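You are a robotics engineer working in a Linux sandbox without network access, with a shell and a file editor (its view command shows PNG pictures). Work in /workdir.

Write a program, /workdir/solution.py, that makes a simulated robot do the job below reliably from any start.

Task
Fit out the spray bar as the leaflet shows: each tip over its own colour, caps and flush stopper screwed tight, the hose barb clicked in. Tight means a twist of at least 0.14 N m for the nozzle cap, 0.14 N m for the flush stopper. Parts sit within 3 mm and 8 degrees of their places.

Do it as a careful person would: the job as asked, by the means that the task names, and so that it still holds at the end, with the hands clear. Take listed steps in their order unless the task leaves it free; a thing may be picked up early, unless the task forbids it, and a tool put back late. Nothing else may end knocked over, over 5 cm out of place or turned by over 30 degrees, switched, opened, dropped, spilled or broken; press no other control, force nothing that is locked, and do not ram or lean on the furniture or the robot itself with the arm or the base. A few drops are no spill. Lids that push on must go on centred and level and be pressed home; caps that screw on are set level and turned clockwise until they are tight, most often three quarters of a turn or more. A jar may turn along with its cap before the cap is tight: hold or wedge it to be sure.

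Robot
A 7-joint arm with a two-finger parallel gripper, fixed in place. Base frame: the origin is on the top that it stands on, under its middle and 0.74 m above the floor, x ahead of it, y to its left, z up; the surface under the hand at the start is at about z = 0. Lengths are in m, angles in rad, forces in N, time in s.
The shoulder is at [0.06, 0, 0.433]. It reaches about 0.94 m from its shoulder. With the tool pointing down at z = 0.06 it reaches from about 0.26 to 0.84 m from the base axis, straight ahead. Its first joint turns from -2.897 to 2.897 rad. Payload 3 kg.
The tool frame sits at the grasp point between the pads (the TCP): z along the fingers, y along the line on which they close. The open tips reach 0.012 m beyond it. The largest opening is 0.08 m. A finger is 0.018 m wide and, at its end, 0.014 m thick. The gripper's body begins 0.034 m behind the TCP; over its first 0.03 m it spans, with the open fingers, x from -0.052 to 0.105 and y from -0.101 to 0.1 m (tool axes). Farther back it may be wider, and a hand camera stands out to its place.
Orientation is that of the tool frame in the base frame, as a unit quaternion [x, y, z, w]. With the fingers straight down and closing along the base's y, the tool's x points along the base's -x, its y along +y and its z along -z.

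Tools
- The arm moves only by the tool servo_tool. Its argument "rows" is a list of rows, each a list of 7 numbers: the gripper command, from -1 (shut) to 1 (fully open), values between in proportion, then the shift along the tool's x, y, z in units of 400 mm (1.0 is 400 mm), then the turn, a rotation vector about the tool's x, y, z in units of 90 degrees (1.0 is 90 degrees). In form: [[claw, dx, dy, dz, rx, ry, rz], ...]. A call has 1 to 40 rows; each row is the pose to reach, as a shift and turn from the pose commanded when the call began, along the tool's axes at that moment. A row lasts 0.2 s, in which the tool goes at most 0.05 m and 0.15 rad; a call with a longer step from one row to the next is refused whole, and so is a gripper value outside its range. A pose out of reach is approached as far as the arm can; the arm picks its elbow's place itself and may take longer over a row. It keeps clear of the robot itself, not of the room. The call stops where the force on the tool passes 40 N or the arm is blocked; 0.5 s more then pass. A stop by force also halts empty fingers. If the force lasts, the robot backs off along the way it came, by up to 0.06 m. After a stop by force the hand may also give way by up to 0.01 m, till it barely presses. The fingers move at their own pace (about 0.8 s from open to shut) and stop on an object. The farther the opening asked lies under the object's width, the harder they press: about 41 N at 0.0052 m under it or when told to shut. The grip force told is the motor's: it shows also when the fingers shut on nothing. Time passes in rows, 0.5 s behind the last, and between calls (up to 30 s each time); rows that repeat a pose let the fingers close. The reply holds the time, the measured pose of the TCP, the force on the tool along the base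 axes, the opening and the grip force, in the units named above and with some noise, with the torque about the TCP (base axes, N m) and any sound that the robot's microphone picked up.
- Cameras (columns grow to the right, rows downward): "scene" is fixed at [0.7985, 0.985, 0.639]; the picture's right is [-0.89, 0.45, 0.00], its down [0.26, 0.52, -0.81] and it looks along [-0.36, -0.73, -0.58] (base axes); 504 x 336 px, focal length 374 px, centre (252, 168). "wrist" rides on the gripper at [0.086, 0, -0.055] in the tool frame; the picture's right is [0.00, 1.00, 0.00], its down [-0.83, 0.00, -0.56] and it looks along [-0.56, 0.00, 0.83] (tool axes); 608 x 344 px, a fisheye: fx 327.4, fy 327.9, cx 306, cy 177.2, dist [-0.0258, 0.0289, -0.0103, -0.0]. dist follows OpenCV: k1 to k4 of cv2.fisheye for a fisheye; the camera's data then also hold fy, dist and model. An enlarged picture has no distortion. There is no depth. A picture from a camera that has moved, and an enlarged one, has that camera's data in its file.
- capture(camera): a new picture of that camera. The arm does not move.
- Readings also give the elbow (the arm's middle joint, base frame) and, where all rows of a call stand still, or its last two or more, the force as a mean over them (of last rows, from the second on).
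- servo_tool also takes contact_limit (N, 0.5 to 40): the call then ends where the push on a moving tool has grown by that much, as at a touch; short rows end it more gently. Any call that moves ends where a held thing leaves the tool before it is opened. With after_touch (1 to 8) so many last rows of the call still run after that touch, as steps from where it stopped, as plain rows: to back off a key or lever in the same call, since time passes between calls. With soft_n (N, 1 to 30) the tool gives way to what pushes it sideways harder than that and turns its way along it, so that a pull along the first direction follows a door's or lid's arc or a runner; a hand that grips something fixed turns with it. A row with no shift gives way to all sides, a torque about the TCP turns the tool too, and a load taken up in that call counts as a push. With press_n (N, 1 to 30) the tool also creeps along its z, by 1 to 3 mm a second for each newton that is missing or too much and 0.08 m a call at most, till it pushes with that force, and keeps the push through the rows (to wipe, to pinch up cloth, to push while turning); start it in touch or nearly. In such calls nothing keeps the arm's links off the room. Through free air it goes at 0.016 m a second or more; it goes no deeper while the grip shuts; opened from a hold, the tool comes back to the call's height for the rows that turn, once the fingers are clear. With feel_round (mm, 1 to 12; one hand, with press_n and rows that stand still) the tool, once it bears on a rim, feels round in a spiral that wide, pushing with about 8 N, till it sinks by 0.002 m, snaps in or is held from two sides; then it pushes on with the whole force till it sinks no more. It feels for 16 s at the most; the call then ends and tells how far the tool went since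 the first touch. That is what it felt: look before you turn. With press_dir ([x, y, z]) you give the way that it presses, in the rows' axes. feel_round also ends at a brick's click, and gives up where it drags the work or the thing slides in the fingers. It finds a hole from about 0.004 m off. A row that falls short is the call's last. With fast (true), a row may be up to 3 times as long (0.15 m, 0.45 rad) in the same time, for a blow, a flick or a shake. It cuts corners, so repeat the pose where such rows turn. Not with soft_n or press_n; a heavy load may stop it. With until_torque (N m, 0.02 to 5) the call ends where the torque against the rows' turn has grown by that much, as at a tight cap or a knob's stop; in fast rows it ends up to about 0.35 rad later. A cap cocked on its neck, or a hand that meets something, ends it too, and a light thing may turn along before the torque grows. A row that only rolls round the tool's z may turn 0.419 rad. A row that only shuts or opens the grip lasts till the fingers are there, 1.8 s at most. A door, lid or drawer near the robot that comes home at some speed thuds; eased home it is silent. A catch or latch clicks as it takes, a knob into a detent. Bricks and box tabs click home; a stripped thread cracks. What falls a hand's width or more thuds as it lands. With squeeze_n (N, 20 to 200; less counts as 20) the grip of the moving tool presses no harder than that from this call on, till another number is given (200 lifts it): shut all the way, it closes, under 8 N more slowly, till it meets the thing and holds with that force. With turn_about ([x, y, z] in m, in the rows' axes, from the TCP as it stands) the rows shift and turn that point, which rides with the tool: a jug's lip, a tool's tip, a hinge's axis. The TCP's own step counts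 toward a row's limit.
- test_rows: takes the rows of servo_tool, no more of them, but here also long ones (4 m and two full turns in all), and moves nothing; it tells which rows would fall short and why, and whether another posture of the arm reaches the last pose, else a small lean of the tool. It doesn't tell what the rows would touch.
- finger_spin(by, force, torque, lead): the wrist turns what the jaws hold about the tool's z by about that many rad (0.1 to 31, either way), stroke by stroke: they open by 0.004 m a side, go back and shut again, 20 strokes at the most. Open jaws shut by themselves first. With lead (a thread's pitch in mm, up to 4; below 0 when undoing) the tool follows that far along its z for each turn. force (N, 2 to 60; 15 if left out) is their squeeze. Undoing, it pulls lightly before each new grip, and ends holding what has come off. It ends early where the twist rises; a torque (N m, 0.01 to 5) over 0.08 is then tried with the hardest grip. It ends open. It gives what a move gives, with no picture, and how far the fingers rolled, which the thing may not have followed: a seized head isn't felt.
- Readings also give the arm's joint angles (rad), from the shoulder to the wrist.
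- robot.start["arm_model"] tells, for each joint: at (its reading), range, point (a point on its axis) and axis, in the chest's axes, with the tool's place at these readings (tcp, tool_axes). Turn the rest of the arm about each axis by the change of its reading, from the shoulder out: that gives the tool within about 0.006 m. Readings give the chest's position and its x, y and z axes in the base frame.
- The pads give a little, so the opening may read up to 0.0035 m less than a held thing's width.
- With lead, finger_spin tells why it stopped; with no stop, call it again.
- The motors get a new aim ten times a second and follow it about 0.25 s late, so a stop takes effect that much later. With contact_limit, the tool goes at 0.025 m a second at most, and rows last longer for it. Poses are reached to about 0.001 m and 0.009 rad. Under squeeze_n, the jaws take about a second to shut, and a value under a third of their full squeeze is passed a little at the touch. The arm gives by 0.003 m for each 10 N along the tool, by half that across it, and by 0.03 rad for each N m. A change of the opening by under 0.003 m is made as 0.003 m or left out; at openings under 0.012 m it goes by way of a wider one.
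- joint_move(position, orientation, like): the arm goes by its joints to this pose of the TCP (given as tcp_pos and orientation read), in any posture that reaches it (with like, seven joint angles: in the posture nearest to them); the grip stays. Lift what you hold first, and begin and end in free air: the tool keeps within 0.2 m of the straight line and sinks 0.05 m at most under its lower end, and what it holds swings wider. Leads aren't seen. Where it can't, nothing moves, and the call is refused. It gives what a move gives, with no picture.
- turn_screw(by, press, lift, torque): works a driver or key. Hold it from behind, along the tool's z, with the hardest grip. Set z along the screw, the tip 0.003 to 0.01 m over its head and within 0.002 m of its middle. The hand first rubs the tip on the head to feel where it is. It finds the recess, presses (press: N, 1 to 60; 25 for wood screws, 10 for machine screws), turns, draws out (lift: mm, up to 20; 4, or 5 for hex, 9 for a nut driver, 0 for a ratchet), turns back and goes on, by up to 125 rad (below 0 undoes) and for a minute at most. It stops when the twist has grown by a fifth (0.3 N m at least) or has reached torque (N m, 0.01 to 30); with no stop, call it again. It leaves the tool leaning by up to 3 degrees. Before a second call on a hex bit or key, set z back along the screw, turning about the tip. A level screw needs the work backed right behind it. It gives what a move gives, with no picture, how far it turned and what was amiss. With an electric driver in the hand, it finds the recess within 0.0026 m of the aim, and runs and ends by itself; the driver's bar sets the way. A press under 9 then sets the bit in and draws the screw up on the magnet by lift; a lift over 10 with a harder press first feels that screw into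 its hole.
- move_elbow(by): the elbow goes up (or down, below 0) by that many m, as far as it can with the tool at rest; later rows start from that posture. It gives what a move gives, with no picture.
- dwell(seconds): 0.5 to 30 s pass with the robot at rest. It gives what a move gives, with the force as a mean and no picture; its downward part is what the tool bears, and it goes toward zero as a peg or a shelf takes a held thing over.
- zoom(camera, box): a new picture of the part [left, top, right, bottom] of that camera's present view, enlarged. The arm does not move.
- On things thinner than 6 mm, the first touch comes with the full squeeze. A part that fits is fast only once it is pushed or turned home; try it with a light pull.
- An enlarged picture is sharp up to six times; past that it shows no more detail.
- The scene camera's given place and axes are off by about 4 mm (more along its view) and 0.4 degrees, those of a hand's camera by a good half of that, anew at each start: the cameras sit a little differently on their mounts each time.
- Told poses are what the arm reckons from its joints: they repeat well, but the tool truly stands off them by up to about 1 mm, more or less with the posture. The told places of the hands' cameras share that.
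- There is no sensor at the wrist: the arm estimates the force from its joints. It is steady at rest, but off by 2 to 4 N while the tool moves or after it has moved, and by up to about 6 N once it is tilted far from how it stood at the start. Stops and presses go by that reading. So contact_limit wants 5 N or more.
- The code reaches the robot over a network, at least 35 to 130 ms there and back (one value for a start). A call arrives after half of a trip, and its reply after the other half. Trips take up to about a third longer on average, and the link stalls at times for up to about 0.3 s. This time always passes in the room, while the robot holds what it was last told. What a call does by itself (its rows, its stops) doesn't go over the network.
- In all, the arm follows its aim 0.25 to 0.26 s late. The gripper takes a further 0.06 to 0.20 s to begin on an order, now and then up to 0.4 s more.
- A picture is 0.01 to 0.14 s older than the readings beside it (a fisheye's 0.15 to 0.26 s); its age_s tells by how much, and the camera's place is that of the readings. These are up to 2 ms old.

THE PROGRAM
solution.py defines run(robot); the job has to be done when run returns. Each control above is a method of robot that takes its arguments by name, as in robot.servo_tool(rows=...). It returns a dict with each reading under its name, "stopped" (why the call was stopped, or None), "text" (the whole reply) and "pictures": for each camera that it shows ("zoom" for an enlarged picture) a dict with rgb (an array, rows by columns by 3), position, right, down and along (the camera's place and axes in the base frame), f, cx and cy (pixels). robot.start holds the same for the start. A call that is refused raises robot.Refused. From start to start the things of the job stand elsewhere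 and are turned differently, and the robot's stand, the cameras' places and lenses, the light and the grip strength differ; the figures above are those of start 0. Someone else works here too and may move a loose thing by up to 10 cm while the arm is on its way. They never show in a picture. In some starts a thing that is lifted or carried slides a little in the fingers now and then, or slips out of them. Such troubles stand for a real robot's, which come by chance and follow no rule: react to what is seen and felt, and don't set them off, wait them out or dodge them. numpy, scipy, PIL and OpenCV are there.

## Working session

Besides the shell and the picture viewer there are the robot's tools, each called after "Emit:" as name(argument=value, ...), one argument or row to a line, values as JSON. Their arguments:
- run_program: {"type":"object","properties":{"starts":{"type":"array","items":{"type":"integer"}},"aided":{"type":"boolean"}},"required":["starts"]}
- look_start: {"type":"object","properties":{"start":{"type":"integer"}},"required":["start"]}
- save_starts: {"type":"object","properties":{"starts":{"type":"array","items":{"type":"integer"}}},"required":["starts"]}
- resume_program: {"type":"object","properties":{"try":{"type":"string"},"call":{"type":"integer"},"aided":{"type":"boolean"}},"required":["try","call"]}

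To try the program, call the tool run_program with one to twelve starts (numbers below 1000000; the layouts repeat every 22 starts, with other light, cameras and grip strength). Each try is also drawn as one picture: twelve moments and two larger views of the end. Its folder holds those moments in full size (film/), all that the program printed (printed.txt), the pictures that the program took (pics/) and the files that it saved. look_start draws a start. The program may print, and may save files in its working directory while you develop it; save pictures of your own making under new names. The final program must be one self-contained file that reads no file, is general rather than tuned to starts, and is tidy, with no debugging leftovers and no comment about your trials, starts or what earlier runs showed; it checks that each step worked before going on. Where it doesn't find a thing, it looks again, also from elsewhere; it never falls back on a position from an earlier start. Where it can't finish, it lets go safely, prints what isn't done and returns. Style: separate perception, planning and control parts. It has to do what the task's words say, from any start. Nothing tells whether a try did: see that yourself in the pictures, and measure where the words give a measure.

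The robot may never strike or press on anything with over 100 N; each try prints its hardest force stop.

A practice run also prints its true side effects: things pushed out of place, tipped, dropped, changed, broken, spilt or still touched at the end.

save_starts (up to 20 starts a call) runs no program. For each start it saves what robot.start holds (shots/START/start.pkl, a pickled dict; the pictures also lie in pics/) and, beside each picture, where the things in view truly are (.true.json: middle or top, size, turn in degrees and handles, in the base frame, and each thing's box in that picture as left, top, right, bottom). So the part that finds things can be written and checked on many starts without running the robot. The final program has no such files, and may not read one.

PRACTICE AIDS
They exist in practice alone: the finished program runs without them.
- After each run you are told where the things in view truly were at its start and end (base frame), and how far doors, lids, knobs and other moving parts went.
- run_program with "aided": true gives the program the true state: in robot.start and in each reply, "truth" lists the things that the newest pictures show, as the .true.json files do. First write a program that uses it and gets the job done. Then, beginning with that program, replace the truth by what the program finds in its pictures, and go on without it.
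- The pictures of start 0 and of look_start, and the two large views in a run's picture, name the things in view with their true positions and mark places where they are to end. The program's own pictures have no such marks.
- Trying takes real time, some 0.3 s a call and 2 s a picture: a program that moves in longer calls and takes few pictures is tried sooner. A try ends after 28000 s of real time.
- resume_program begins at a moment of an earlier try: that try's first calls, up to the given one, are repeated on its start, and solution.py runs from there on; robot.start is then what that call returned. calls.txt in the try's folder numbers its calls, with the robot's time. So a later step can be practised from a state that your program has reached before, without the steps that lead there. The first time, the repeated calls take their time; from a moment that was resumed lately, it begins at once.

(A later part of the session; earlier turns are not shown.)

```bash
cd /workdir && cat src/h_job.py
```

```text
# Where a part is tried when it doesn't go in at once: ahead and sideways of the hand.
NUDGES = [np.zeros(3), *(radius * MM * flat(np.radians(angle)) for radius, angles in
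                         ((1.1, (0, 180, 90, 270)), (2.1, (0, 180, 45, 225, 135, 315, 90, 270))) for angle in angles)]


def if_any(ways):
    """The ways as they are, or None if there are none."""
    first = next(ways, None)
    return first and itertools.chain([first], ways)


class Fitter:
    """Does the leaflet's steps, and checks each of them."""

    def __init__(self, robot):
        self.scout = Scout(robot)
        self.arm, self.site = self.scout.arm, self.scout.site

    def steps_left(self):
        tips = [TIPS[self.site.bar.paints[port]] for port in NOZZLES]
        steps = [step for kinds in ([STRAINER] * 3, [SEAL] * 3, tips, [CAP] * 3) for step in zip(kinds, NOZZLES)]
        return [(kind, port) for kind, port in steps + [(BARB, INLET), (STOPPER, FLUSH)]
                if all(thing.kind is not kind for thing in self.site.on(port))]

    def work(self):
        setbacks, troubled = collections.Counter(), False
        while steps := self.steps_left():
            kind, port = steps[0]
            try:
                (self.recover if troubled else self.do)(kind, port)
                troubled = False
            except Setback as setback:
                print(f"{kind.name}, {port.name}: {setback}")
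                setbacks[kind, port], troubled = setbacks[kind, port] + 1, True
            if setbacks[kind, port] > 12:
                raise DeadEnd(f"the {kind.name} doesn't go onto the {port.name}")

    def do(self, kind, port):
        if port in self.site.unchecked:
            self.look_again(self.site.unchecked[port], [])
        else:
            self.bring(kind, port)
        thing = self.confirm(port)
        if kind is BARB:
            thing = self.press_home(thing, port)
        elif kind.winged:
            thing = self.screw_down(thing, port)
        del self.site.unchecked[port]
        self.site.fitted.append(thing)

    def recover(self, kind, port):
        """After a setback: lays down what is still held, or looks for what has slipped out. What lies on the nozzles may have suffered."""
        if self.arm.holding:
            self.lay_down(self.site.seat(kind, port))
        elif self.arm.load:
            self.arm.load = None
            self.scout.scan(self.arm.pose.p)
            self.site.unchecked.setdefault(port, Thing(kind, self.site.seat(kind, port)))
        self.site.distrust()

    def bring(self, kind, port):
        """Fetches a part and sets it on its port. One that lies awkwardly is first brought into the open."""
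        seat = self.site.seat(kind, port)
        for _ in range(4):
            thing = self.scout.find(kind)
            planner = self.scout.planner(thing)
            if grasps := if_any(planner.transfers(thing, seat)):
                self.pick(thing, grasps)
                return self.put(seat, port)
            if grasps := if_any(planner.grasps(thing, lifting_poses(thing))):
                self.pick(thing, grasps)
                self.lay_down(seat)
            else:
                self.drag(thing, planner.drags(thing))
        raise Setback("it can't be taken so that it fits")

    def pick(self, thing, grasps):
        grasp = self.scout.go(grasps)
        view, others = self.scout.snap(thing.middle, 0.04), self.site.around(thing)
        now = thing
        if visible_share(view, thing, others) > 0.4:
            now = fit([view], thing, (1 * MM, 1 * MM, 0.2 * MM, 0.01, 0.01, 0.03), others=others, reach=2 * MM)
            if now.match < 0.4 or np.linalg.norm(now.middle - thing.middle) > 3 * MM:
                raise Setback("it isn't where it was")
        poses = [pose.shifted(now.middle - thing.middle) for pose in grasp.poses]
        sink = 2.5 * MM if thing.kind is SEAL and not thing.perched else 0
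        if self.arm.feel_along(poses[:-1] + [poses[-1].shifted(-sink * UP)]) > sink + 2.5 * MM:
            self.site.misses.append(poses[-1])
            self.leave(poses)
            raise Setback("the fingers met something")
        self.close_on(thing)
        if self.arm.gap < MM or not -4.5 * MM < self.arm.gap - grasp.note < 2 * MM:
            self.site.misses.append(poses[-1])
            self.arm.open(grasp.gap)
            self.leave(poses)
            raise Setback("the fingers missed it")
        self.site.forget(thing)
        tool = self.arm.pose
        self.arm.load = squared(in_hand(now, tool.shifted(tool.R[:, 1] * tool.local(poses[-1].p)[1])))
        self.leave(poses)
        self.look_in_hand()

    def close_on(self, thing):
        """A seal keeps its shape in a firm grip only while a peg fills it."""
        if thing.kind is not SEAL:
            self.arm.grip()
        elif thing.perched:
            self.arm.grip(20)
        else:
            self.arm.pinch(15 * MM)

    def drag(self, thing, ways):
        """Presses on a part that the fingers can't get round, and draws it into the open."""
        way = self.scout.go(ways)
        over, end, start, touch = way.poses
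        self.site.misses.append(touch)
        if self.arm.feel_along(way.poses[:3], 0.003) < 3 * MM:
            self.arm.feel_along([start, touch.shifted(-4 * MM * UP)], force=5)
            self.arm.move(self.arm.pose.shifted(-2.2 * MM * UP))
            self.arm.move(self.arm.aim.shifted(end.p - start.p), 2 * MM, contact_limit=18)
            self.site.forget(thing)
            self.site.note(Thing(thing.kind, thing.pose.shifted(end.p - start.p)))
        self.arm.move(end)
        self.arm.move(over)

    def leave(self, poses):
        """Goes back out along the poses, from the stretch that the hand has got to."""
        here = self.arm.pose.p
        detours = [np.linalg.norm(a.p - here) + np.linalg.norm(b.p - here) - a.gap_to(b)[0] for a, b in zip(poses, poses[1:])]
        for pose in poses[np.argmin(detours)::-1]:
            if self.arm.move(pose):
                self.arm.move(pose)

    def look_in_hand(self):
        arm, load = self.arm, self.arm.load
        view = self.scout.snap(arm.pose.apply(load.middle), 1.5 * load.kind.size + 4 * MM)
        arm.load = fit_in_hand(view, load)
        arm.lost |= arm.load is load and arm.claw > -1 and is_gone(view, Thing(load.kind, view.tool @ load.pose), ())
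        if not arm.holding:
            raise Setback("it slipped out of the fingers")

    def put(self, seat, port):
        """Sets the held part on the port and lets go."""
        arm, kind = self.arm, self.arm.load.kind
        way = self.scout.go(self.scout.planner().placings(arm.load, arm.gap, seat))
        for nudge in NUDGES:
            self.look_in_hand()
            way = next(self.scout.planner().placings(arm.load, arm.gap, way.note, step=360), None)
            if way is None:
                raise Setback("it has shifted in the fingers")
            side = way.poses[0].R[:, 1]
            hover, goal = (pose.shifted(nudge[0] * np.cross(side, UP) + nudge[1] * side) for pose in way.poses)
            beyond = 0.5 * MM + (kind.heights[1] - kind.heights[2]) * MM
            arm.feel_along([hover, goal.shifted(-beyond * UP)], self.clearance(kind, port) + beyond, 15 if kind is BARB else 9)
            if arm.holding and arm.pose.apply(arm.load.pose.p)[2] < self.site.bar.level + kind.heights[0] * MM:
                self.site.unchecked[port] = Thing(kind, Pose(seat.p, way.note.R))
                return self.release(way.gap, hover)
            arm.move(hover)
        raise Setback("it doesn't go in")

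    def clearance(self, kind, port):
        """How far over its seat a part is still clear of the port and of what is on it."""
        tops = [thing.pose.apply(thing.kind.points)[:, 2].max() for thing in self.site.on(port)]
        return max([self.site.bar.mouth(port)[2], *tops]) - self.site.seat(kind, port).p[2] + 3 * MM

    def release(self, gap, hover):
        self.arm.open(gap)
        self.arm.move(hover, 0.01)

    def lay_down(self, seat):
        """Lays the held part on bare table, if it can be so that it is easy to take to the seat from there."""
        load = self.arm.load
        places = free_places(self.site, self.scout.surveys, self.arm.pose.p)[:30:3]
        way = self.scout.go(self.scout.planner().stagings(load, self.arm.gap, places, seat))
        if not self.arm.holding:
            raise Setback("it slipped out of the fingers")
        self.arm.feel_along([way.poses[0], way.poses[-1].shifted(-0.5 * MM * UP)])
        self.release(way.gap, way.poses[0])
        self.site.note(Thing(load.kind, way.note))

    def confirm(self, port):
        """The unchecked part as it sits on its port. If it doesn't, it counts as loose again, and so does what came out with it."""
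        thing = self.site.unchecked[port]
        if seated := self.check_seal(thing, port) if thing.kind is SEAL else self.check_seat(thing):
            self.site.unchecked[port] = seated
            return seated
        if find_bore(self.scout.snap(thing.middle, 0.035), self.site.bar, port, MM) is not None:
            self.site.fitted = [other for other in self.site.fitted if other not in self.site.on(port)]
        self.scout.scan(thing.middle)
        del self.site.unchecked[port]
        self.site.note(Thing(thing.kind, thing.pose.shifted(max(0, self.site.bar.mouth(port)[2] - thing.floor) * UP)))
        raise Setback("it doesn't sit right")

    def look_again(self, thing, views):
        views.append(self.scout.look_at(thing.middle, 0.16, 40, 0.035, views))

    def check_seat(self, thing):
        """The part as it is seen to sit where it should, or None. In doubt, it is looked at from other sides."""
        views = [self.scout.snap(thing.middle, 0.035)]
        while not (seated := sits_right(views[-1], thing, self.site)) and len(views) < 4:
            self.look_again(thing, views)
        return seated

    def check_seal(self, seal, port):
        """The seal if it is seen to lie flat, patted down if need be; None if it isn't there."""
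        views, states = [self.scout.snap(seal.middle, 0.035)], []
        while len(states) < 8:
            states.append(seal_state(views[-1], seal, self.site, port))
            if states[-1] == "flat":
                return seal
            if states[-2:] == ["missing"] * 2 or states[-3:] == [None] * 3:
                return None
            if states[-1] == "askew":
                self.pat_down(seal)
            self.look_again(seal, views)
        raise DeadEnd(f"the seal hangs askew on the {port.name}")

    def pat_down(self, seal):
        """Presses a seal that hangs askew down round the strainer's stem."""
        way = self.scout.go(self.scout.planner().pats(seal))
        self.site.misses.append(way.poses[-1])
        self.arm.feel_along([way.poses[0], way.poses[-1].shifted(-4 * MM * UP)], 0.014, 11)
        self.release(28 * MM, way.poses[0])

    def take_from_above(self, thing):
        """Lowers the upright, open hand round a part on its port. Returns the way that it came."""
        height, opening = UPRIGHT_HOLDS[thing.kind]
        yaws = heading(thing.pose.R[:, 0]) + np.radians(np.arange(0, 360, 180 if thing.kind.winged else 30))
        poses = [Pose(thing.pose.p + height * MM * UP, tool_axes(yaw)) for yaw in yaws]
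        way = self.scout.go(self.scout.planner().sift([Way([pose.shifted(0.045 * UP), pose], opening * MM, 0) for pose in poses]))
        if self.arm.feel_along(way.poses) > 2 * MM:
            self.leave(way.poses)
            raise Setback("the fingers met something")
        return way

    def screw_down(self, thing, port):
        """Turns a cap or the stopper clockwise, half a turn at a time, till it is tight."""
        way = self.take_from_above(thing)
        home = self.site.seat(thing.kind, port, home=True)
        pose, turned, tight = way.poses[-1], 0.0, False
        while not tight and turned < 9 * np.pi:
            while self.arm.posture[6] > -0.9:
                self.arm.servo([[0, 0, 0, 0, 0, -angle] for angle in np.linspace(0, np.pi, 10)[1:]])
                pose = pose.turned(np.pi * UP)
            self.arm.move(pose)
            self.arm.grip()
            angle, tight = self.twist(press=turned == 0)
            turned += angle
            self.arm.open(way.gap)
            sunk = min(thing.pose.p[2] - home.p[2], PITCH * turned / (2 * np.pi))
            pose = Pose(way.poses[-1].p - sunk * UP, pose.turned(-angle * UP).R)
        self.arm.move(pose.shifted(0.045 * UP))
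        reckoned = self.site.unchecked[port] = Thing(thing.kind, Pose(thing.pose.p - sunk * UP, turn(-turned * UP) @ thing.pose.R))
        screwed = Thing(thing.kind, Pose(home.p, reckoned.pose.R))
        seen = tight and self.check_seat(screwed)
        if not seen and not (tight and reckoned.pose.p[2] - home.p[2] < 0.5 * MM):
            raise Setback("it doesn't screw down")
        return seen or screwed

    def twist(self, press):
        """Turns what the fingers hold by half a turn. Returns the angle turned and whether it has come tight.

        It is tight when the torque ends a turn, and ends the next one again at once.
        """
        turned, last_stop = 0.0, None
        while turned < np.pi - 0.05 or last_stop is not None:
            before, rest = self.arm.pose.R, np.pi - turned if last_stop is None else 0.6
            angles = np.linspace(0, rest, int(rest / (0.2 if last_stop is None else 0.05)) + 2)[1:]
            stopped = self.arm.servo([[0, 0, angle / (2 * np.pi) * PITCH, 0, 0, angle] for angle in angles], until_torque=0.35,
                                     **({"press_n": 5} if press else {}))
            turned += (-rotvec_of(self.arm.pose.R @ before.T)[2] + 1) % (2 * np.pi) - 1
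            if stopped and "torque" not in stopped:
                break
            if stopped and last_stop is not None and turned - last_stop < 0.25:
                return last_stop, True
            last_stop = turned if stopped else None
        return turned, False

    def press_home(self, thing, port):
        """Pushes the barb straight down till it clicks and withstands a light pull."""
        way = self.take_from_above(thing)
        self.arm.grip()
        for force in (30, 34, 38):
            self.arm.move(way.poses[-1].shifted(-0.02 * UP), 0.8 * MM, contact_limit=force)
            clicked = self.arm.heard
            self.arm.move(way.poses[-1].shifted(-MM * UP), 2 * MM)
            if fast := clicked or self.arm.move(way.poses[-1].shifted(6 * MM * UP), 0.7 * MM, contact_limit=8):
                break
        self.release(way.gap, way.poses[0])
        home = Thing(BARB, self.site.seat(BARB, port, home=True))
        if not (fast and (self.check_seat(home) or clicked)):
            raise Setback("it doesn't click home")
        return home

    def stand_clear(self):
        """Lets go of what is still held, on the table or on whatever lies under the hand, and lifts the hand."""
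        if self.arm.holding:
            with contextlib.suppress(Setback):
                self.lay_down(self.site.seat(self.arm.load.kind, NOZZLES[1]))
        if self.arm.holding:
            self.arm.feel_along([self.arm.pose, self.arm.pose.shifted(-self.arm.pose.p[2] * UP)])
            self.arm.open(self.arm.gap + 8 * MM)
        self.arm.move(self.arm.pose.shifted(max(0.17 - self.arm.pose.p[2], 0) * UP), contact_limit=15)


def run(robot):
    fitter, undone = Fitter(robot), "all steps"
    try:
        fitter.scout.explore()
        undone = None
        fitter.work()
    except (Setback, DeadEnd, robot.Refused) as trouble:
        print(f"Giving up: {trouble}")
    fitter.stand_clear()
    undone = undone or ", ".join(f"{kind.name} ({port.name})" for kind, port in fitter.steps_left())
    print(f"Not done: {undone}" if undone else "The spray bar is fitted out.")
```

```bash
cd /workdir && cat src/f_plan.py
```

```text
FINGER_SKIN = skin(FINGER, 6 * MM)
HAND_SKIN = np.vstack([skin(piece, 17 * MM) for piece in HAND])
WRIST_BALLS = np.array([[0, 0, -130, 47], [0, -60, -135, 35], [0, 0, -170, 52], [0, 0, -210, 56], [0, 0, -250, 52]]) * MM
FAR = 0.03
HIGH = 0.17                  # from this height on, a joint move may stray as far as it can without touching the bar


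def hand_balls(gap, load=None):
    """The hand at that opening, and what it holds, as balls in the tool's frame: x, y, z and radius."""
    finger = FINGER_SKIN + [0, gap / 2, 0]
    parts = [(finger, 0), (finger * [1, -1, 1], 0), (HAND_SKIN, 3 * MM)]
    if load is not None:
        parts.append((load.pose.apply(load.kind.points[::4]), 0))
    return np.vstack([np.column_stack([points, np.full(len(points), radius)]) for points, radius in parts] + [WRIST_BALLS])


class Room:
    """What the hand and the arm have to keep clear of: the table at its level, and solids with their padding."""

    def __init__(self, level, solids, padded=()):
        self.level, self.lumps = level, []
        for (piece, pose), padding in [(s, 0.0) for s in (BERTH, *solids)] + [(s, 0.012) for s in padded]:
            points, normals = pose.apply(piece.points), piece.planes[:, :3] @ pose.R.T
            self.lumps.append((points.min(0) - padding, points.max(0) + padding,
                               normals, piece.planes[:, 3] - normals @ pose.p - padding))

    def distance(self, points, radii, berth=True):
        """The least gap between the solids and each row of balls, up to FAR."""
        gaps = np.full(points.shape[:2], FAR)
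        reach = radii + FAR
        low, high = (points - reach[:, None]).min(1), (points + reach[:, None]).max(1)
        for lump_low, lump_high, normals, offsets in self.lumps[0 if berth else 1:]:
            rows = np.flatnonzero(np.all((high > lump_low) & (low < lump_high), axis=1))
            row, ball = np.nonzero(points[rows, :, 2] - reach < lump_high[2])
            near = points[rows[row], ball]
            keep = np.all((near + reach[ball, None] > lump_low) & (near - reach[ball, None] < lump_high), axis=1)
            at = rows[row[keep]], ball[keep]
            gaps[at] = np.minimum(gaps[at], (near[keep] @ normals.T + offsets).max(1) - radii[at[1]])
        return gaps.min(1)

    def hand_gaps(self, p, R, balls):
        """For each tool pose: the gap to the solids and the gap to the table."""
        points = p[:, None] + balls[:, :3] @ R.transpose(0, 2, 1)
        return self.distance(points, balls[:, 3]), (points[..., 2] - balls[:, 3]).min(1) - self.level

    def arm_gaps(self, points, axes):
        """For each posture: the gap between the wrist or forearm and anything else."""
        wrist, elbow, side = points[:, 5], points[:, 3], axes[:, 5]
        balls = np.stack([wrist + share * (elbow - wrist) + s * side
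                          for share, half in ((0, 0.065), (0.2, 0.055), (0.45, 0.045)) for s in (-half, 0, half)], 1)
        radii = np.full(balls.shape[1], 0.06)
        return np.minimum(self.distance(balls, radii, berth=False), (balls[..., 2] - radii).min(1) - self.level)

    def in_sight(self, origin, targets):
        """The share of the targets that no solid hides from the origin."""
        points = origin + np.linspace(0.15, 0.985, 60)[:, None] * (np.atleast_2d(targets) - origin)[:, None]
        return float(np.mean(self.distance(points, np.zeros(60), berth=False) > 0))


@dataclass(eq=False)
class Way:
    """A way in from free air to a working pose, in straight stretches."""
    poses: list              # the first lies in free air, the last is the working pose
    gap: float               # the fingers' opening on the way
    cost: float
    note: object = None
    posture: np.ndarray = None

    def steps(self, length=8 * MM):
        counts = [int(np.ceil(a.gap_to(b)[0] / length)) for a, b in zip(self.poses, self.poses[1:])]
        return [Pose(a.p + k / n * (b.p - a.p), b.R) for a, b, n in zip(self.poses, self.poses[1:], counts)
                for k in range(n)] + self.poses[-1:]


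def crowding(gaps, wanted=8 * MM):
    return 3 * np.maximum(0, 1 - gaps / wanted) ** 2


def within_finger(x, z):
    """How far a point lies within the finger's outline, as seen along the line on which it closes."""
    return np.minimum(0.009 - np.abs(x), 0.012 - z)


def pad_seat(hold, axis, up, height):
    """Where on the pads (x, z of the tool) a hold's middle should lie, and how firm that is (0 to 1).

    axis and up are the part's axis and the vertical in the tool's axes; height is the hold's above the floor.
    """
    middle, length = np.mean(hold.span) * MM, np.ptp(hold.span) * MM
    seats = np.stack(np.meshgrid(np.arange(-9, 9.1, 0.5), [0], np.arange(-3, 12.1, 0.5)), -1).reshape(-1, 3) * MM
    tips = FINGER.points[FINGER.points[:, 2] > -0.01] * [1, 0, 1]
    along, above = (tips[None] - seats[:, None]) @ axis + middle, (tips[None] - seats[:, None]) @ up + height
    allowed = (along.min(1) >= hold.lowest * MM) & (above.min(1) > 0.8 * MM)
    line = seats[:, None] + np.linspace(-0.5, 0.5, 7)[:, None] * length * axis
    inside = np.minimum(within_finger(line[..., 0], line[..., 2]), line[..., 2] + 0.005)
    firmness = np.clip(inside / min(3 * MM, length / 2), 0, 1).mean(1) * allowed
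    best = np.argmax(firmness - np.linalg.norm(seats - [0, 0, 0.006], axis=1))
    return seats[best], firmness[best]


def closing_lines(thing, hold):
    """The level directions along which the pads may close on a part, each with a cost."""
    axis = thing.pose.axis
    if hold.across:
        spin, leeway = hold.across
        offsets = np.arange(-leeway, leeway + 1, 8)
        lines = [(thing.pose.R @ flat(np.radians(spin + offset)), 0.6 * (offset / max(leeway, 1)) ** 2) for offset in offsets]
    elif abs(axis[2]) > 0.9:
        lines = [(flat(angle), 0.0) for angle in np.radians(np.arange(0, 180, 10))]
    else:
        lines = [(unit(np.cross(axis, UP)), 0.0)]
    return [(sign * flat(heading(line)), cost + 10 * line[2] ** 2) for line, cost in lines if abs(line[2]) < 0.35 for sign in (1, -1)]


def grasp_poses(thing):
    """Every tool pose that takes the part by one of its holds, with the width held and a cost."""
    standing = thing.standing
    pitches = (0, -12, -24, -36, -46, 12, 24) if standing else range(-48, 31, 6)
    lean = 4 if thing.kind is SEAL and not thing.perched else 20
    seats = {}
    for rank, hold in enumerate(thing.kind.holds):
        middle = thing.pose.apply(UP * np.mean(hold.span) * MM)
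        height = middle[2] - thing.floor + (8 * MM if thing.perched else 0.5 * MM if thing.kind is SEAL else 0)
        for (line, extra), pitch in itertools.product(closing_lines(thing, hold), pitches):
            R = tool_axes(heading(line) - np.pi / 2, np.radians(pitch))
            key = rank, *np.round(thing.pose.axis @ R, 1), pitch
            if key not in seats:
                seats[key] = pad_seat(hold, thing.pose.axis @ R, R[2], height)
            seat, firmness = seats[key]
            if firmness > 0.15:
                cost = extra + 2 * rank + 2.5 * (1 - firmness) + (abs(pitch) / lean if standing else (pitch / 50) ** 2)
                yield Pose(middle - R @ seat, R), hold.width * MM, cost


def pinch_poses(thing):
    """Tool poses that pinch the part anywhere between two opposite bulges, with the width held and a cost."""
    points = thing.pose.apply(thing.kind.skin)
    first = heading(thing.pose.R[:, 0] if thing.standing else thing.pose.axis)
    for yaw, pitch in itertools.product(first + np.radians(np.arange(0, 360, 10)), (0, -16, -32, -46, 14, 28)):
        R = tool_axes(yaw, np.radians(pitch))
        tips = thing.floor - (FINGER.points @ R[2]).min()
        places = np.array([thing.middle * [1, 1, 0] + ahead * MM * flat(yaw) + (tips + above * MM) * UP
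                           for ahead in np.arange(-22.5, 23, 2.5) for above in (1, 4, 7, 11)])
        x, y, z = np.moveaxis((points @ R)[None] - (places @ R)[:, None], -1, 0)
        depth = within_finger(x, z)
        reach, contact, firmness = [], [], []
        for side in (y, -y):
            reach.append(np.where(depth > -0.8 * MM, side, -np.inf).max(1))
            touching = (side > reach[-1][:, None] - 0.5 * MM) & (depth > 0) & (z > -0.005)
            firmness.append(np.where(touching, depth, 0).max(1))
            contact.append([np.sum(c * touching, 1) / np.maximum(touching.sum(1), 1) for c in (x, z)])
        firmness, width = np.minimum(*firmness), np.maximum(reach[0] + reach[1], MM)
        askew = np.linalg.norm(np.subtract(*contact), axis=0) / width
        costs = 8 * askew + 2.5 * np.maximum(0, 1 - firmness / (5 * MM)) + abs(pitch) / 40
        for k in np.flatnonzero((firmness > 1.8 * MM) & (askew < 0.35) & (width > 4.5 * MM)):
            yield Pose(places[k] + R[:, 1] * (reach[0][k] - reach[1][k]) / 2, R), round(width[k] / MM) * MM, costs[k]


def pressing_poses(thing):
    """Tool poses in which the shut fingertips bear on a crest of the part, with a cost."""
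    points = thing.pose.apply(thing.kind.skin)
    near = cKDTree(points[:, :2]).query_ball_point(points[:, :2], 3 * MM)
    crests, spots = points[points[:, 2] > np.array([points[k, 2].max() for k in near]) - 0.5 * MM], []
    for crest in crests[np.argsort(-crests[:, 2])]:
        if all(np.linalg.norm((crest - spot)[:2]) > 6 * MM for spot in spots):
            spots.append(crest)
    for yaw, pitch in itertools.product(range(0, 360, 15), (0, -15, 15, -30, 30, -45)):
        R = tool_axes(np.radians(yaw), np.radians(pitch))
        for spot, x, y in itertools.product(spots, (9 * np.sign(pitch),) if pitch else (0, -6, 6), (0, -8, 8)):
            pose = Pose(spot - R @ [x * MM, y * MM, FINGER.points[:, 2].max()], R)
            local = pose.local(points)
            if np.all((within_finger(local[:, 0], local[:, 2]) < 0.5 * MM) | (np.abs(local[:, 1]) > 0.015)):
                yield pose, abs(pitch) / 10 + (abs(y) + abs(x) * (not pitch)) / 8 + 60 * np.linalg.norm((spot - thing.middle)[:2])


def restings(load):
    """Axes in which a held part can be let go so that it lies still, the hand leaning no more than it can; the best first."""
    kind, pitches = load.kind, np.radians(np.arange(-48, 33, 2))
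    choices = np.array([tool_axes(0, pitch) for pitch in pitches]) @ load.pose.R
    spins = np.array([turn(spin * UP) for spin in np.radians(np.arange(0, 360, 180 if kind.winged else 4))])
    found = []
    for rest in kind.rests:
        misfits = np.arccos(np.clip(choices[:, 2] @ (spins @ kind.rest_axes(rest)[2]).T, -1, 1)).min(1)
        k = np.argmin(misfits + 0.05 * np.abs(pitches))
        found.append((max(misfits[k], 0.35), rest[0] == 180, abs(pitches[k]), k))
    return [choices[k] for misfit, *_, k in sorted(found) if misfit == min(found)[0]]


def lifting_poses(thing):
    """Tool poses that take the part in any way. One that lies upside down is best taken so that it can be laid on its side."""
    stuck = {}
    for pose, width, cost in itertools.chain(grasp_poses(thing), pinch_poses(thing)):
        key = pose.R.tobytes()
        if key not in stuck:
            stuck[key] = thing.pose.axis[2] < -0.8 and restings(in_hand(thing, pose))[0][2, 2] < -0.8
        yield pose, width, cost + 10 * stuck[key]


class Planner:
    """Chooses viewpoints, grasps, placings and routes in a room."""

    def __init__(self, kinematics, room, posture, misses):
        self.kinematics, self.room, self.posture, self.misses = kinematics, room, posture, misses

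    def sift(self, ways, load=None, least=1.2 * MM):
        """Yields those of the ways that the arm can go, roughly the cheapest first."""
        if ways:
            spare = np.minimum(*(self.kinematics.spare_reach(*stacked([way.poses[k] for way in ways])) for k in (0, -1)))
            ways = list(itertools.compress(ways, spare > 0))
        for gap in {way.gap for way in ways}:
            group, balls = [way for way in ways if way.gap == gap], hand_balls(gap)
            poses = list({way.poses[-1]: None for way in group})
            gaps, heights = self.room.hand_gaps(*stacked(poses), balls)
            costs = dict(itertools.compress(zip(poses, crowding(gaps)), (gaps > least) & (heights > 0)))
            for way in group:
                way.cost += costs.get(way.poses[-1], np.inf)
        ways, served = sorted((way for way in ways if way.cost < np.inf), key=lambda way: way.cost), set()
        while ways := [way for way in ways if way.poses[-1] not in served]:
            batch, ways = ways[:40], ways[40:]
            inner, reached = self.kinematics.inverse([way.poses[-1] for way in batch], free=lambda q: self._arm_gaps(q) > 0)
            outer, entered = self.kinematics.inverse([way.poses[0] for way in batch], inner)
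            gaps = np.minimum(self._arm_gaps(inner), self._arm_gaps(outer))
            costs = (np.maximum(self.kinematics.strain(inner), self.kinematics.strain(outer)) + crowding(gaps, 0.02)
                     + 0.12 * np.abs(outer - self.posture).max(1) + 0.5 * np.abs(outer - inner).max(1))
            for way, posture, cost in zip(batch, outer, costs):
                way.posture, way.cost = posture, way.cost + cost
            for way in sorted(itertools.compress(batch, reached & entered & (gaps > 0)), key=lambda way: way.cost):
                if way.poses[-1] not in served and self._free(way, load(way) if load else None, least):
                    served.add(way.poses[-1])
                    yield way
            served.update(way.poses[-1] for way in itertools.compress(batch, ~reached))

    def _arm_gaps(self, q):
        return self.room.arm_gaps(*self.kinematics.forward(q)[2:])

    def _free(self, way, load, least):
        p, R = stacked(way.steps())
        gaps = self.room.hand_gaps(p, R, hand_balls(way.gap))[0]
        if load is not None:
            points = p[:, None] + load.pose.apply(load.kind.points[::2]) @ R.transpose(0, 2, 1)
            carried = self.room.distance(points, np.zeros(points.shape[1]))
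            if carried.min() < min(carried[-1] - 0.5 * MM, least):
                return False
        return gaps.min() > least and gaps[0] > 6 * MM

    def viewpoints(self, eye, target, distance, tilt, gap, unlike=(), aside=0.0, rolls=(0,), leeway=25):
        """Poses that show the target about tilt degrees off the vertical, from other sides than the rays in unlike.

        The target comes aside degrees under the picture's middle; the camera is rolled by one of the rolls.
        """
        way = eye.told.R @ [0, np.sin(np.radians(aside)), np.cos(np.radians(aside))]
        slant = np.degrees(angle_between(way, UP))
        probes = target + np.vstack([ring(8 * MM, 0, 6), [0, 0, 0]]) + 3 * MM * UP
        ways = []
        for yaw, more, farther, roll in itertools.product(range(0, 360, 20), (0, -0.5, 0.5, 1, 1.6), (1, 0.8, 1.3), rolls):
            R = tool_axes(np.radians(yaw), np.radians(tilt + more * leeway - slant)) @ turn(np.radians(roll) * way)
            ray = R @ way
            camera = target - farther * distance * ray
            cost = abs(more) + 3 * abs(np.log(farther)) + sum(3 * max(0, 1 - angle_between(ray, other) / 0.8) for other in unlike)
            ways.append(Way([Pose(camera - R @ eye.told.p, R)], gap, cost, camera))
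        for way in ways:
            way.cost += np.inf if way.poses[0].p[2] < self.room.level + 0.06 else 0
        found = itertools.islice(self.sift(ways, least=0.015), 30)
        return sorted(found, key=lambda way: way.cost + 5 * (1 - self.room.in_sight(way.note, probes)))

    def grasps(self, thing, poses):
        """Ways to the poses, with the width held as their note: from above, along the fingers or low from the side."""
        ways = []
        for pose, width, cost in () if thing.kind is SEAL and not thing.standing else poses:
            cost += self._distrust(pose)
            side = unit(np.cross(pose.R[:, 1], UP))
            tracks = [([0.06 * UP], 0), ([0.06 * UP - 0.035 * pose.axis, -0.035 * pose.axis], 0.6)]
            tracks += [([0.06 * UP + s * side, 0.003 * UP + s * side, 0.002 * UP], 1.2) for s in (-0.035, 0.035)]
            for (play, narrow), (track, awkward) in itertools.product(((12 * MM, 0), (5 * MM, 0.8)), tracks):
                ways.append(Way([pose.shifted(shift) for shift in track] + [pose], width + play, cost + narrow + awkward, width))
        return self.sift(ways, lambda way: in_hand(thing, way.poses[-1]))

    def _distrust(self, pose):
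        """A cost for poses like those that have failed."""
        return sum(4 * (pose.R[:, 1] @ miss.R[:, 1]) ** 8 * max(0, 1 - angle_between(pose.axis, miss.axis) / 0.6)
                   for miss in self.misses if np.linalg.norm(pose.p - miss.p) < 0.015)

    def placings(self, load, width, seat, step=15, drop=7 * MM):
        """Ways that set the held part down in the seat's pose, turned about the vertical as suits the arm.

        Where the fingers can't go all the way down, the way ends a little higher and the part is to drop.
        """
        middle = seat.apply(load.kind.centre)
        goals = [seat.turned(spin * UP, middle) for spin in np.radians(np.arange(0, 360, step))]
        poses = [goal @ load.pose.inverse() for goal in goals]
        (p, R), rises = stacked(poses), np.arange(0, drop + 0.1 * MM, 0.5 * MM)
        clear = np.array([np.minimum(*self.room.hand_gaps(p + rise * UP, R, hand_balls(width))) > 0.6 * MM for rise in rises])
        ways = [Way([pose.shifted((rise + 0.045) * UP), pose.shifted(rise * UP)], width + 8 * MM,
                    100 * rise + angle_between(pose.axis, -UP) ** 2, goal)
                for pose, goal, rise, possible in zip(poses, goals, rises[clear.argmax(0)], clear.any(0)) if possible]
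        return self.sift(ways, least=0.3 * MM)

    def transfers(self, thing, seat):
        """Yields the grasps from which a part can be brought to its seat, roughly the cheapest first."""
        grasps, placings = itertools.islice(self.grasps(thing, grasp_poses(thing)), 64), {}
        while batch := list(itertools.islice(grasps, 8)):
            for grasp in batch:
                load = in_hand(thing, grasp.poses[-1])
                key = grasp.note, *np.round(load.pose.axis, 1)
                if key not in placings:
                    placings[key] = next(self.placings(load, grasp.note, seat), None)
                grasp.cost += placings[key].cost if placings[key] else np.inf
            yield from sorted((grasp for grasp in batch if grasp.cost < np.inf), key=lambda grasp: grasp.cost)

    def stagings(self, load, width, places, seat):
        """Yields ways to lay the held part down at one of the places: first those from which it can go on to the seat."""
        spare = []
        for place, R in itertools.product(places, restings(load)):
            for way in itertools.islice(self.placings(load, width, load.kind.resting(place, R), 45, 14 * MM), 4):
                if len(spare) < 24 and not next(self.transfers(Thing(load.kind, way.note), seat), None):
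                    spare.append(way)
                elif len(spare) < 24:
                    yield way
        yield from spare

    def drags(self, thing):
        """Ways to press the shut fingertips on a part and draw it into the open, if they can over no plate's edge."""
        points = thing.pose.apply(thing.kind.skin)
        pulls, costs = [length * flat(angle) for length in (0.03, 0.055) for angle in np.radians(np.arange(0, 360, 15))], []
        for pull in pulls:
            track = np.linspace(0, 1, 12)[:, None, None] * pull
            gaps = self.room.distance(points + (track + 2 * MM * UP), np.zeros(len(points)))
            borne = self.room.distance([*thing.middle[:2], thing.floor - 3 * MM] + 1.3 * track, np.zeros(1)) < 0
            rolling = np.linalg.norm(np.cross(thing.pose.axis, unit(pull))) * (4 if thing.kind is SEAL else 1)
            costs.append(crowding(gaps[-1], FAR) + 2 * max(0, min(gaps[0], MM) - gaps.min()) / MM + 8 * (borne.all() != borne.any()) + rolling)
        ways = []
        for (touch, cost), k in itertools.product(pressing_poses(thing), np.argsort(costs)[:5]):
            track = pulls[k] + 0.05 * UP, pulls[k] + 3 * MM * UP, 3 * MM * UP
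            ways.append(Way([*map(touch.shifted, track), touch], 0, cost + costs[k] + self._distrust(touch)))
        return self.sift(ways)

    def pats(self, seal):
        """Ways to bring the fingertips down on a seal, either side of the strainer's stem."""
        top = seal.pose.p + (2 * SEAL.centre[2] + FINGER.points[:, 2].max() + 1.5 * MM) * UP
        poses = [Pose(top, tool_axes(yaw)) for yaw in np.radians(np.arange(0, 360, 22.5))]
        return self.sift([Way([pose.shifted(0.03 * UP), pose], 11 * MM, self._distrust(pose)) for pose in poses], least=0)

    def route(self, goal, gap, load=None):
        """Legs that lead to the goal posture along straight, free lines of the joints; None if there are none.

        A leg is the posture at its end, and whether the tool is to be steered there rather than swung by a joint move.
        """
        balls, ends = hand_balls(gap, load), np.array([self.posture, goal])
        end_gaps, end_heights = self._posture_gaps(ends, balls)

        def free(postures):
            away = np.abs(postures[:, None] - ends).max(2)
            gaps, heights = self._posture_gaps(postures, balls)
            return ((gaps >= np.minimum(0.012, (end_gaps - 1.5 * MM + 0.03 * away).min(1)))
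                    & (heights >= np.minimum(0.04, (end_heights - 2 * MM + 0.03 * away).min(1))))

        nodes, known = ends, {}
        for source in (self._stopovers, self._detours):
            more = source(ends)
            nodes = np.vstack([nodes, more[free(more)] if len(more) else more])
            if chain := self._search(nodes, free, known):
                return [leg for a, b in zip(chain, chain[1:]) for leg in self._legs(nodes[a], nodes[b])]
        return None

    def _manners(self, q):
        """For each two postures: whether their line runs low, and whether steering the tool along it leads to about its end."""
        heights = self.kinematics.forward((q[:, None] + q).reshape(-1, 7) / 2)[0][:, 2].reshape(len(q), -1)
        low = np.diag(heights) < HIGH
        idle = np.abs(np.sum((q[:, None] - q) * self.kinematics.idle_motion(q), axis=-1))
        return low[:, None] | low | (heights < HIGH - 0.01), np.maximum(idle, idle.T) < 0.35

    def _search(self, nodes, free, known):
        """The best chain of free lines from the first node to the second. Lines are tested only as needed."""
        lengths, (low, steerable) = np.abs(nodes[:, None] - nodes).max(2), self._manners(nodes)
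        costs = lengths + 0.8 + 10 * (low & ~steerable) + 15 * np.maximum(0, self.kinematics.forward(nodes)[0][:, 2] - 0.2)
        while len(known) < 150:
            for (a, b), passable in known.items():
                costs[a, b] = costs[a, b] if passable else np.inf
            before = dijkstra(costs, indices=0, return_predecessors=True)[1]
            if before[1] < 0:
                break
            chain = [1]
            while chain[0]:
                chain.insert(0, before[chain[0]])
            for a, b in zip(chain, chain[1:]):
                if (a, b) not in known:
                    known[a, b] = free(np.linspace(nodes[a], nodes[b], int(lengths[a, b] / 0.03) + 4)).all()
                if not known[a, b]:
                    break
            else:
                return chain
        return None

    def _detours(self, ends):
        """Postures strewn about the ends and between them."""
        chance = np.random.default_rng(0)
        shares = np.clip(chance.uniform(-0.5, 1.5, (120, 1)), 0, 1)
        postures = ends[0] + shares * (ends[1] - ends[0]) + chance.normal([0, -0.2, 0, -0.2, 0, 0, 0], 0.3, (120, 7))
        return np.clip(postures, self.kinematics.low + 0.1, self.kinematics.high - 0.1)

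    def _stopovers(self, ends):
        """Postures over either end, and upright ones between and beside them."""
        p, R = self.kinematics.forward(ends)[:2]
        lifted = [(Pose(p[k] + rise * UP, R[k]), ends[k]) for k in (0, 1)
                  for rise in (0.04, max(HIGH + 2 * MM - p[k, 2], 0.08), 0.24)]
        for share, height in itertools.product((0, 0.33, 0.67, 1), (0.2, 0.38)):
            seed = ends[0] + share * (ends[1] - ends[0])
            place, axes = (x[0] for x in self.kinematics.forward(seed)[:2])
            for reach in (np.clip(np.hypot(*place[:2]), 0.36, 0.7), 0.42):
                lifted.append((Pose(reach * flat(heading(place)) + height * UP, tool_axes(heading(np.cross(axes[:, 1], UP)))), seed))
        q, ok = self.kinematics.inverse([pose for pose, _ in lifted], np.array([seed for _, seed in lifted]))
        return q[ok]

    def _posture_gaps(self, q, balls):
        p, R, points, axes = self.kinematics.forward(q)
        gaps, heights = self.room.hand_gaps(p, R, balls)
        return np.minimum(gaps, self.room.arm_gaps(points, axes)), heights

    def _legs(self, a, b):
        """A low line is steered if it can be, else cut into short joint moves. Others are cut till the tool goes fairly straight."""
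        low, steerable = (manner[0, 1] for manner in self._manners(np.array([a, b])))
        if low:
            return [(b, True)] if steerable else [(q, False) for q in np.linspace(a, b, int(np.abs(b - a).max() / 0.6) + 2)[1:]]
        p = self.kinematics.forward(np.linspace(a, b, 20))[0]
        if np.linalg.norm(p - np.linspace(p[0], p[-1], len(p)), axis=1).max() < 0.14 and p[:, 2].min() > min(p[[0, -1], 2]) - 0.03:
            return [(b, False)]
        return self._legs(a, (a + b) / 2) + self._legs((a + b) / 2, b)


def room_of(site, without=None):
    """The room as far as it is known. Before the bar is found, anything may stand about up to 0.29 m high."""
    if site.bar is None:
        return Room(0.29, STAND)
    things = [thing for thing in (*site.loose, *site.fitted, *site.unchecked.values()) if thing is not without]
    padded = [(piece, site.bar.pose) for piece in BEYOND] + ([(LEAFLET, site.leaflet)] if site.leaflet else [])
    return Room(site.bar.level, site.furniture + [solid for thing in things for solid in thing.solids], padded)


def free_places(site, views, near):
    """Places on bare table, within easy reach and well clear of everything, the handiest first."""
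    grid = level_grid(site.bar.pose.p, 0.5, 0.005)
    bare, seen = from_above(views, grid, lambda view: view.evidence("table"))
    room = ndimage.distance_transform_edt(seen & (bare > 0.5)) * 0.005
    places, room = grid[::4, ::4].reshape(-1, 3), room[::4, ::4].ravel()
    x, y, _ = site.bar.pose.local(places).T
    apart = np.min([np.linalg.norm(places - thing.middle, axis=1) for thing in site.loose] + [np.full(len(places), 0.13)], axis=0)
    costs = (np.linalg.norm(places - near, axis=1) + 3 * np.maximum(0, np.abs(np.hypot(*places[:, :2].T) - 0.52) - 0.1)
             + 8 * np.maximum(0, 0.14 - np.hypot(np.maximum(0, np.abs(x) - 0.2), y)) + 3 * (0.13 - apart)
             + 8 * np.maximum(0, 0.06 - room) + 2 * np.maximum(0, -y - 0.05))
    return places[[k for k in np.argsort(costs) if room[k] > 0.03 and apart[k] > 0.05]]
```

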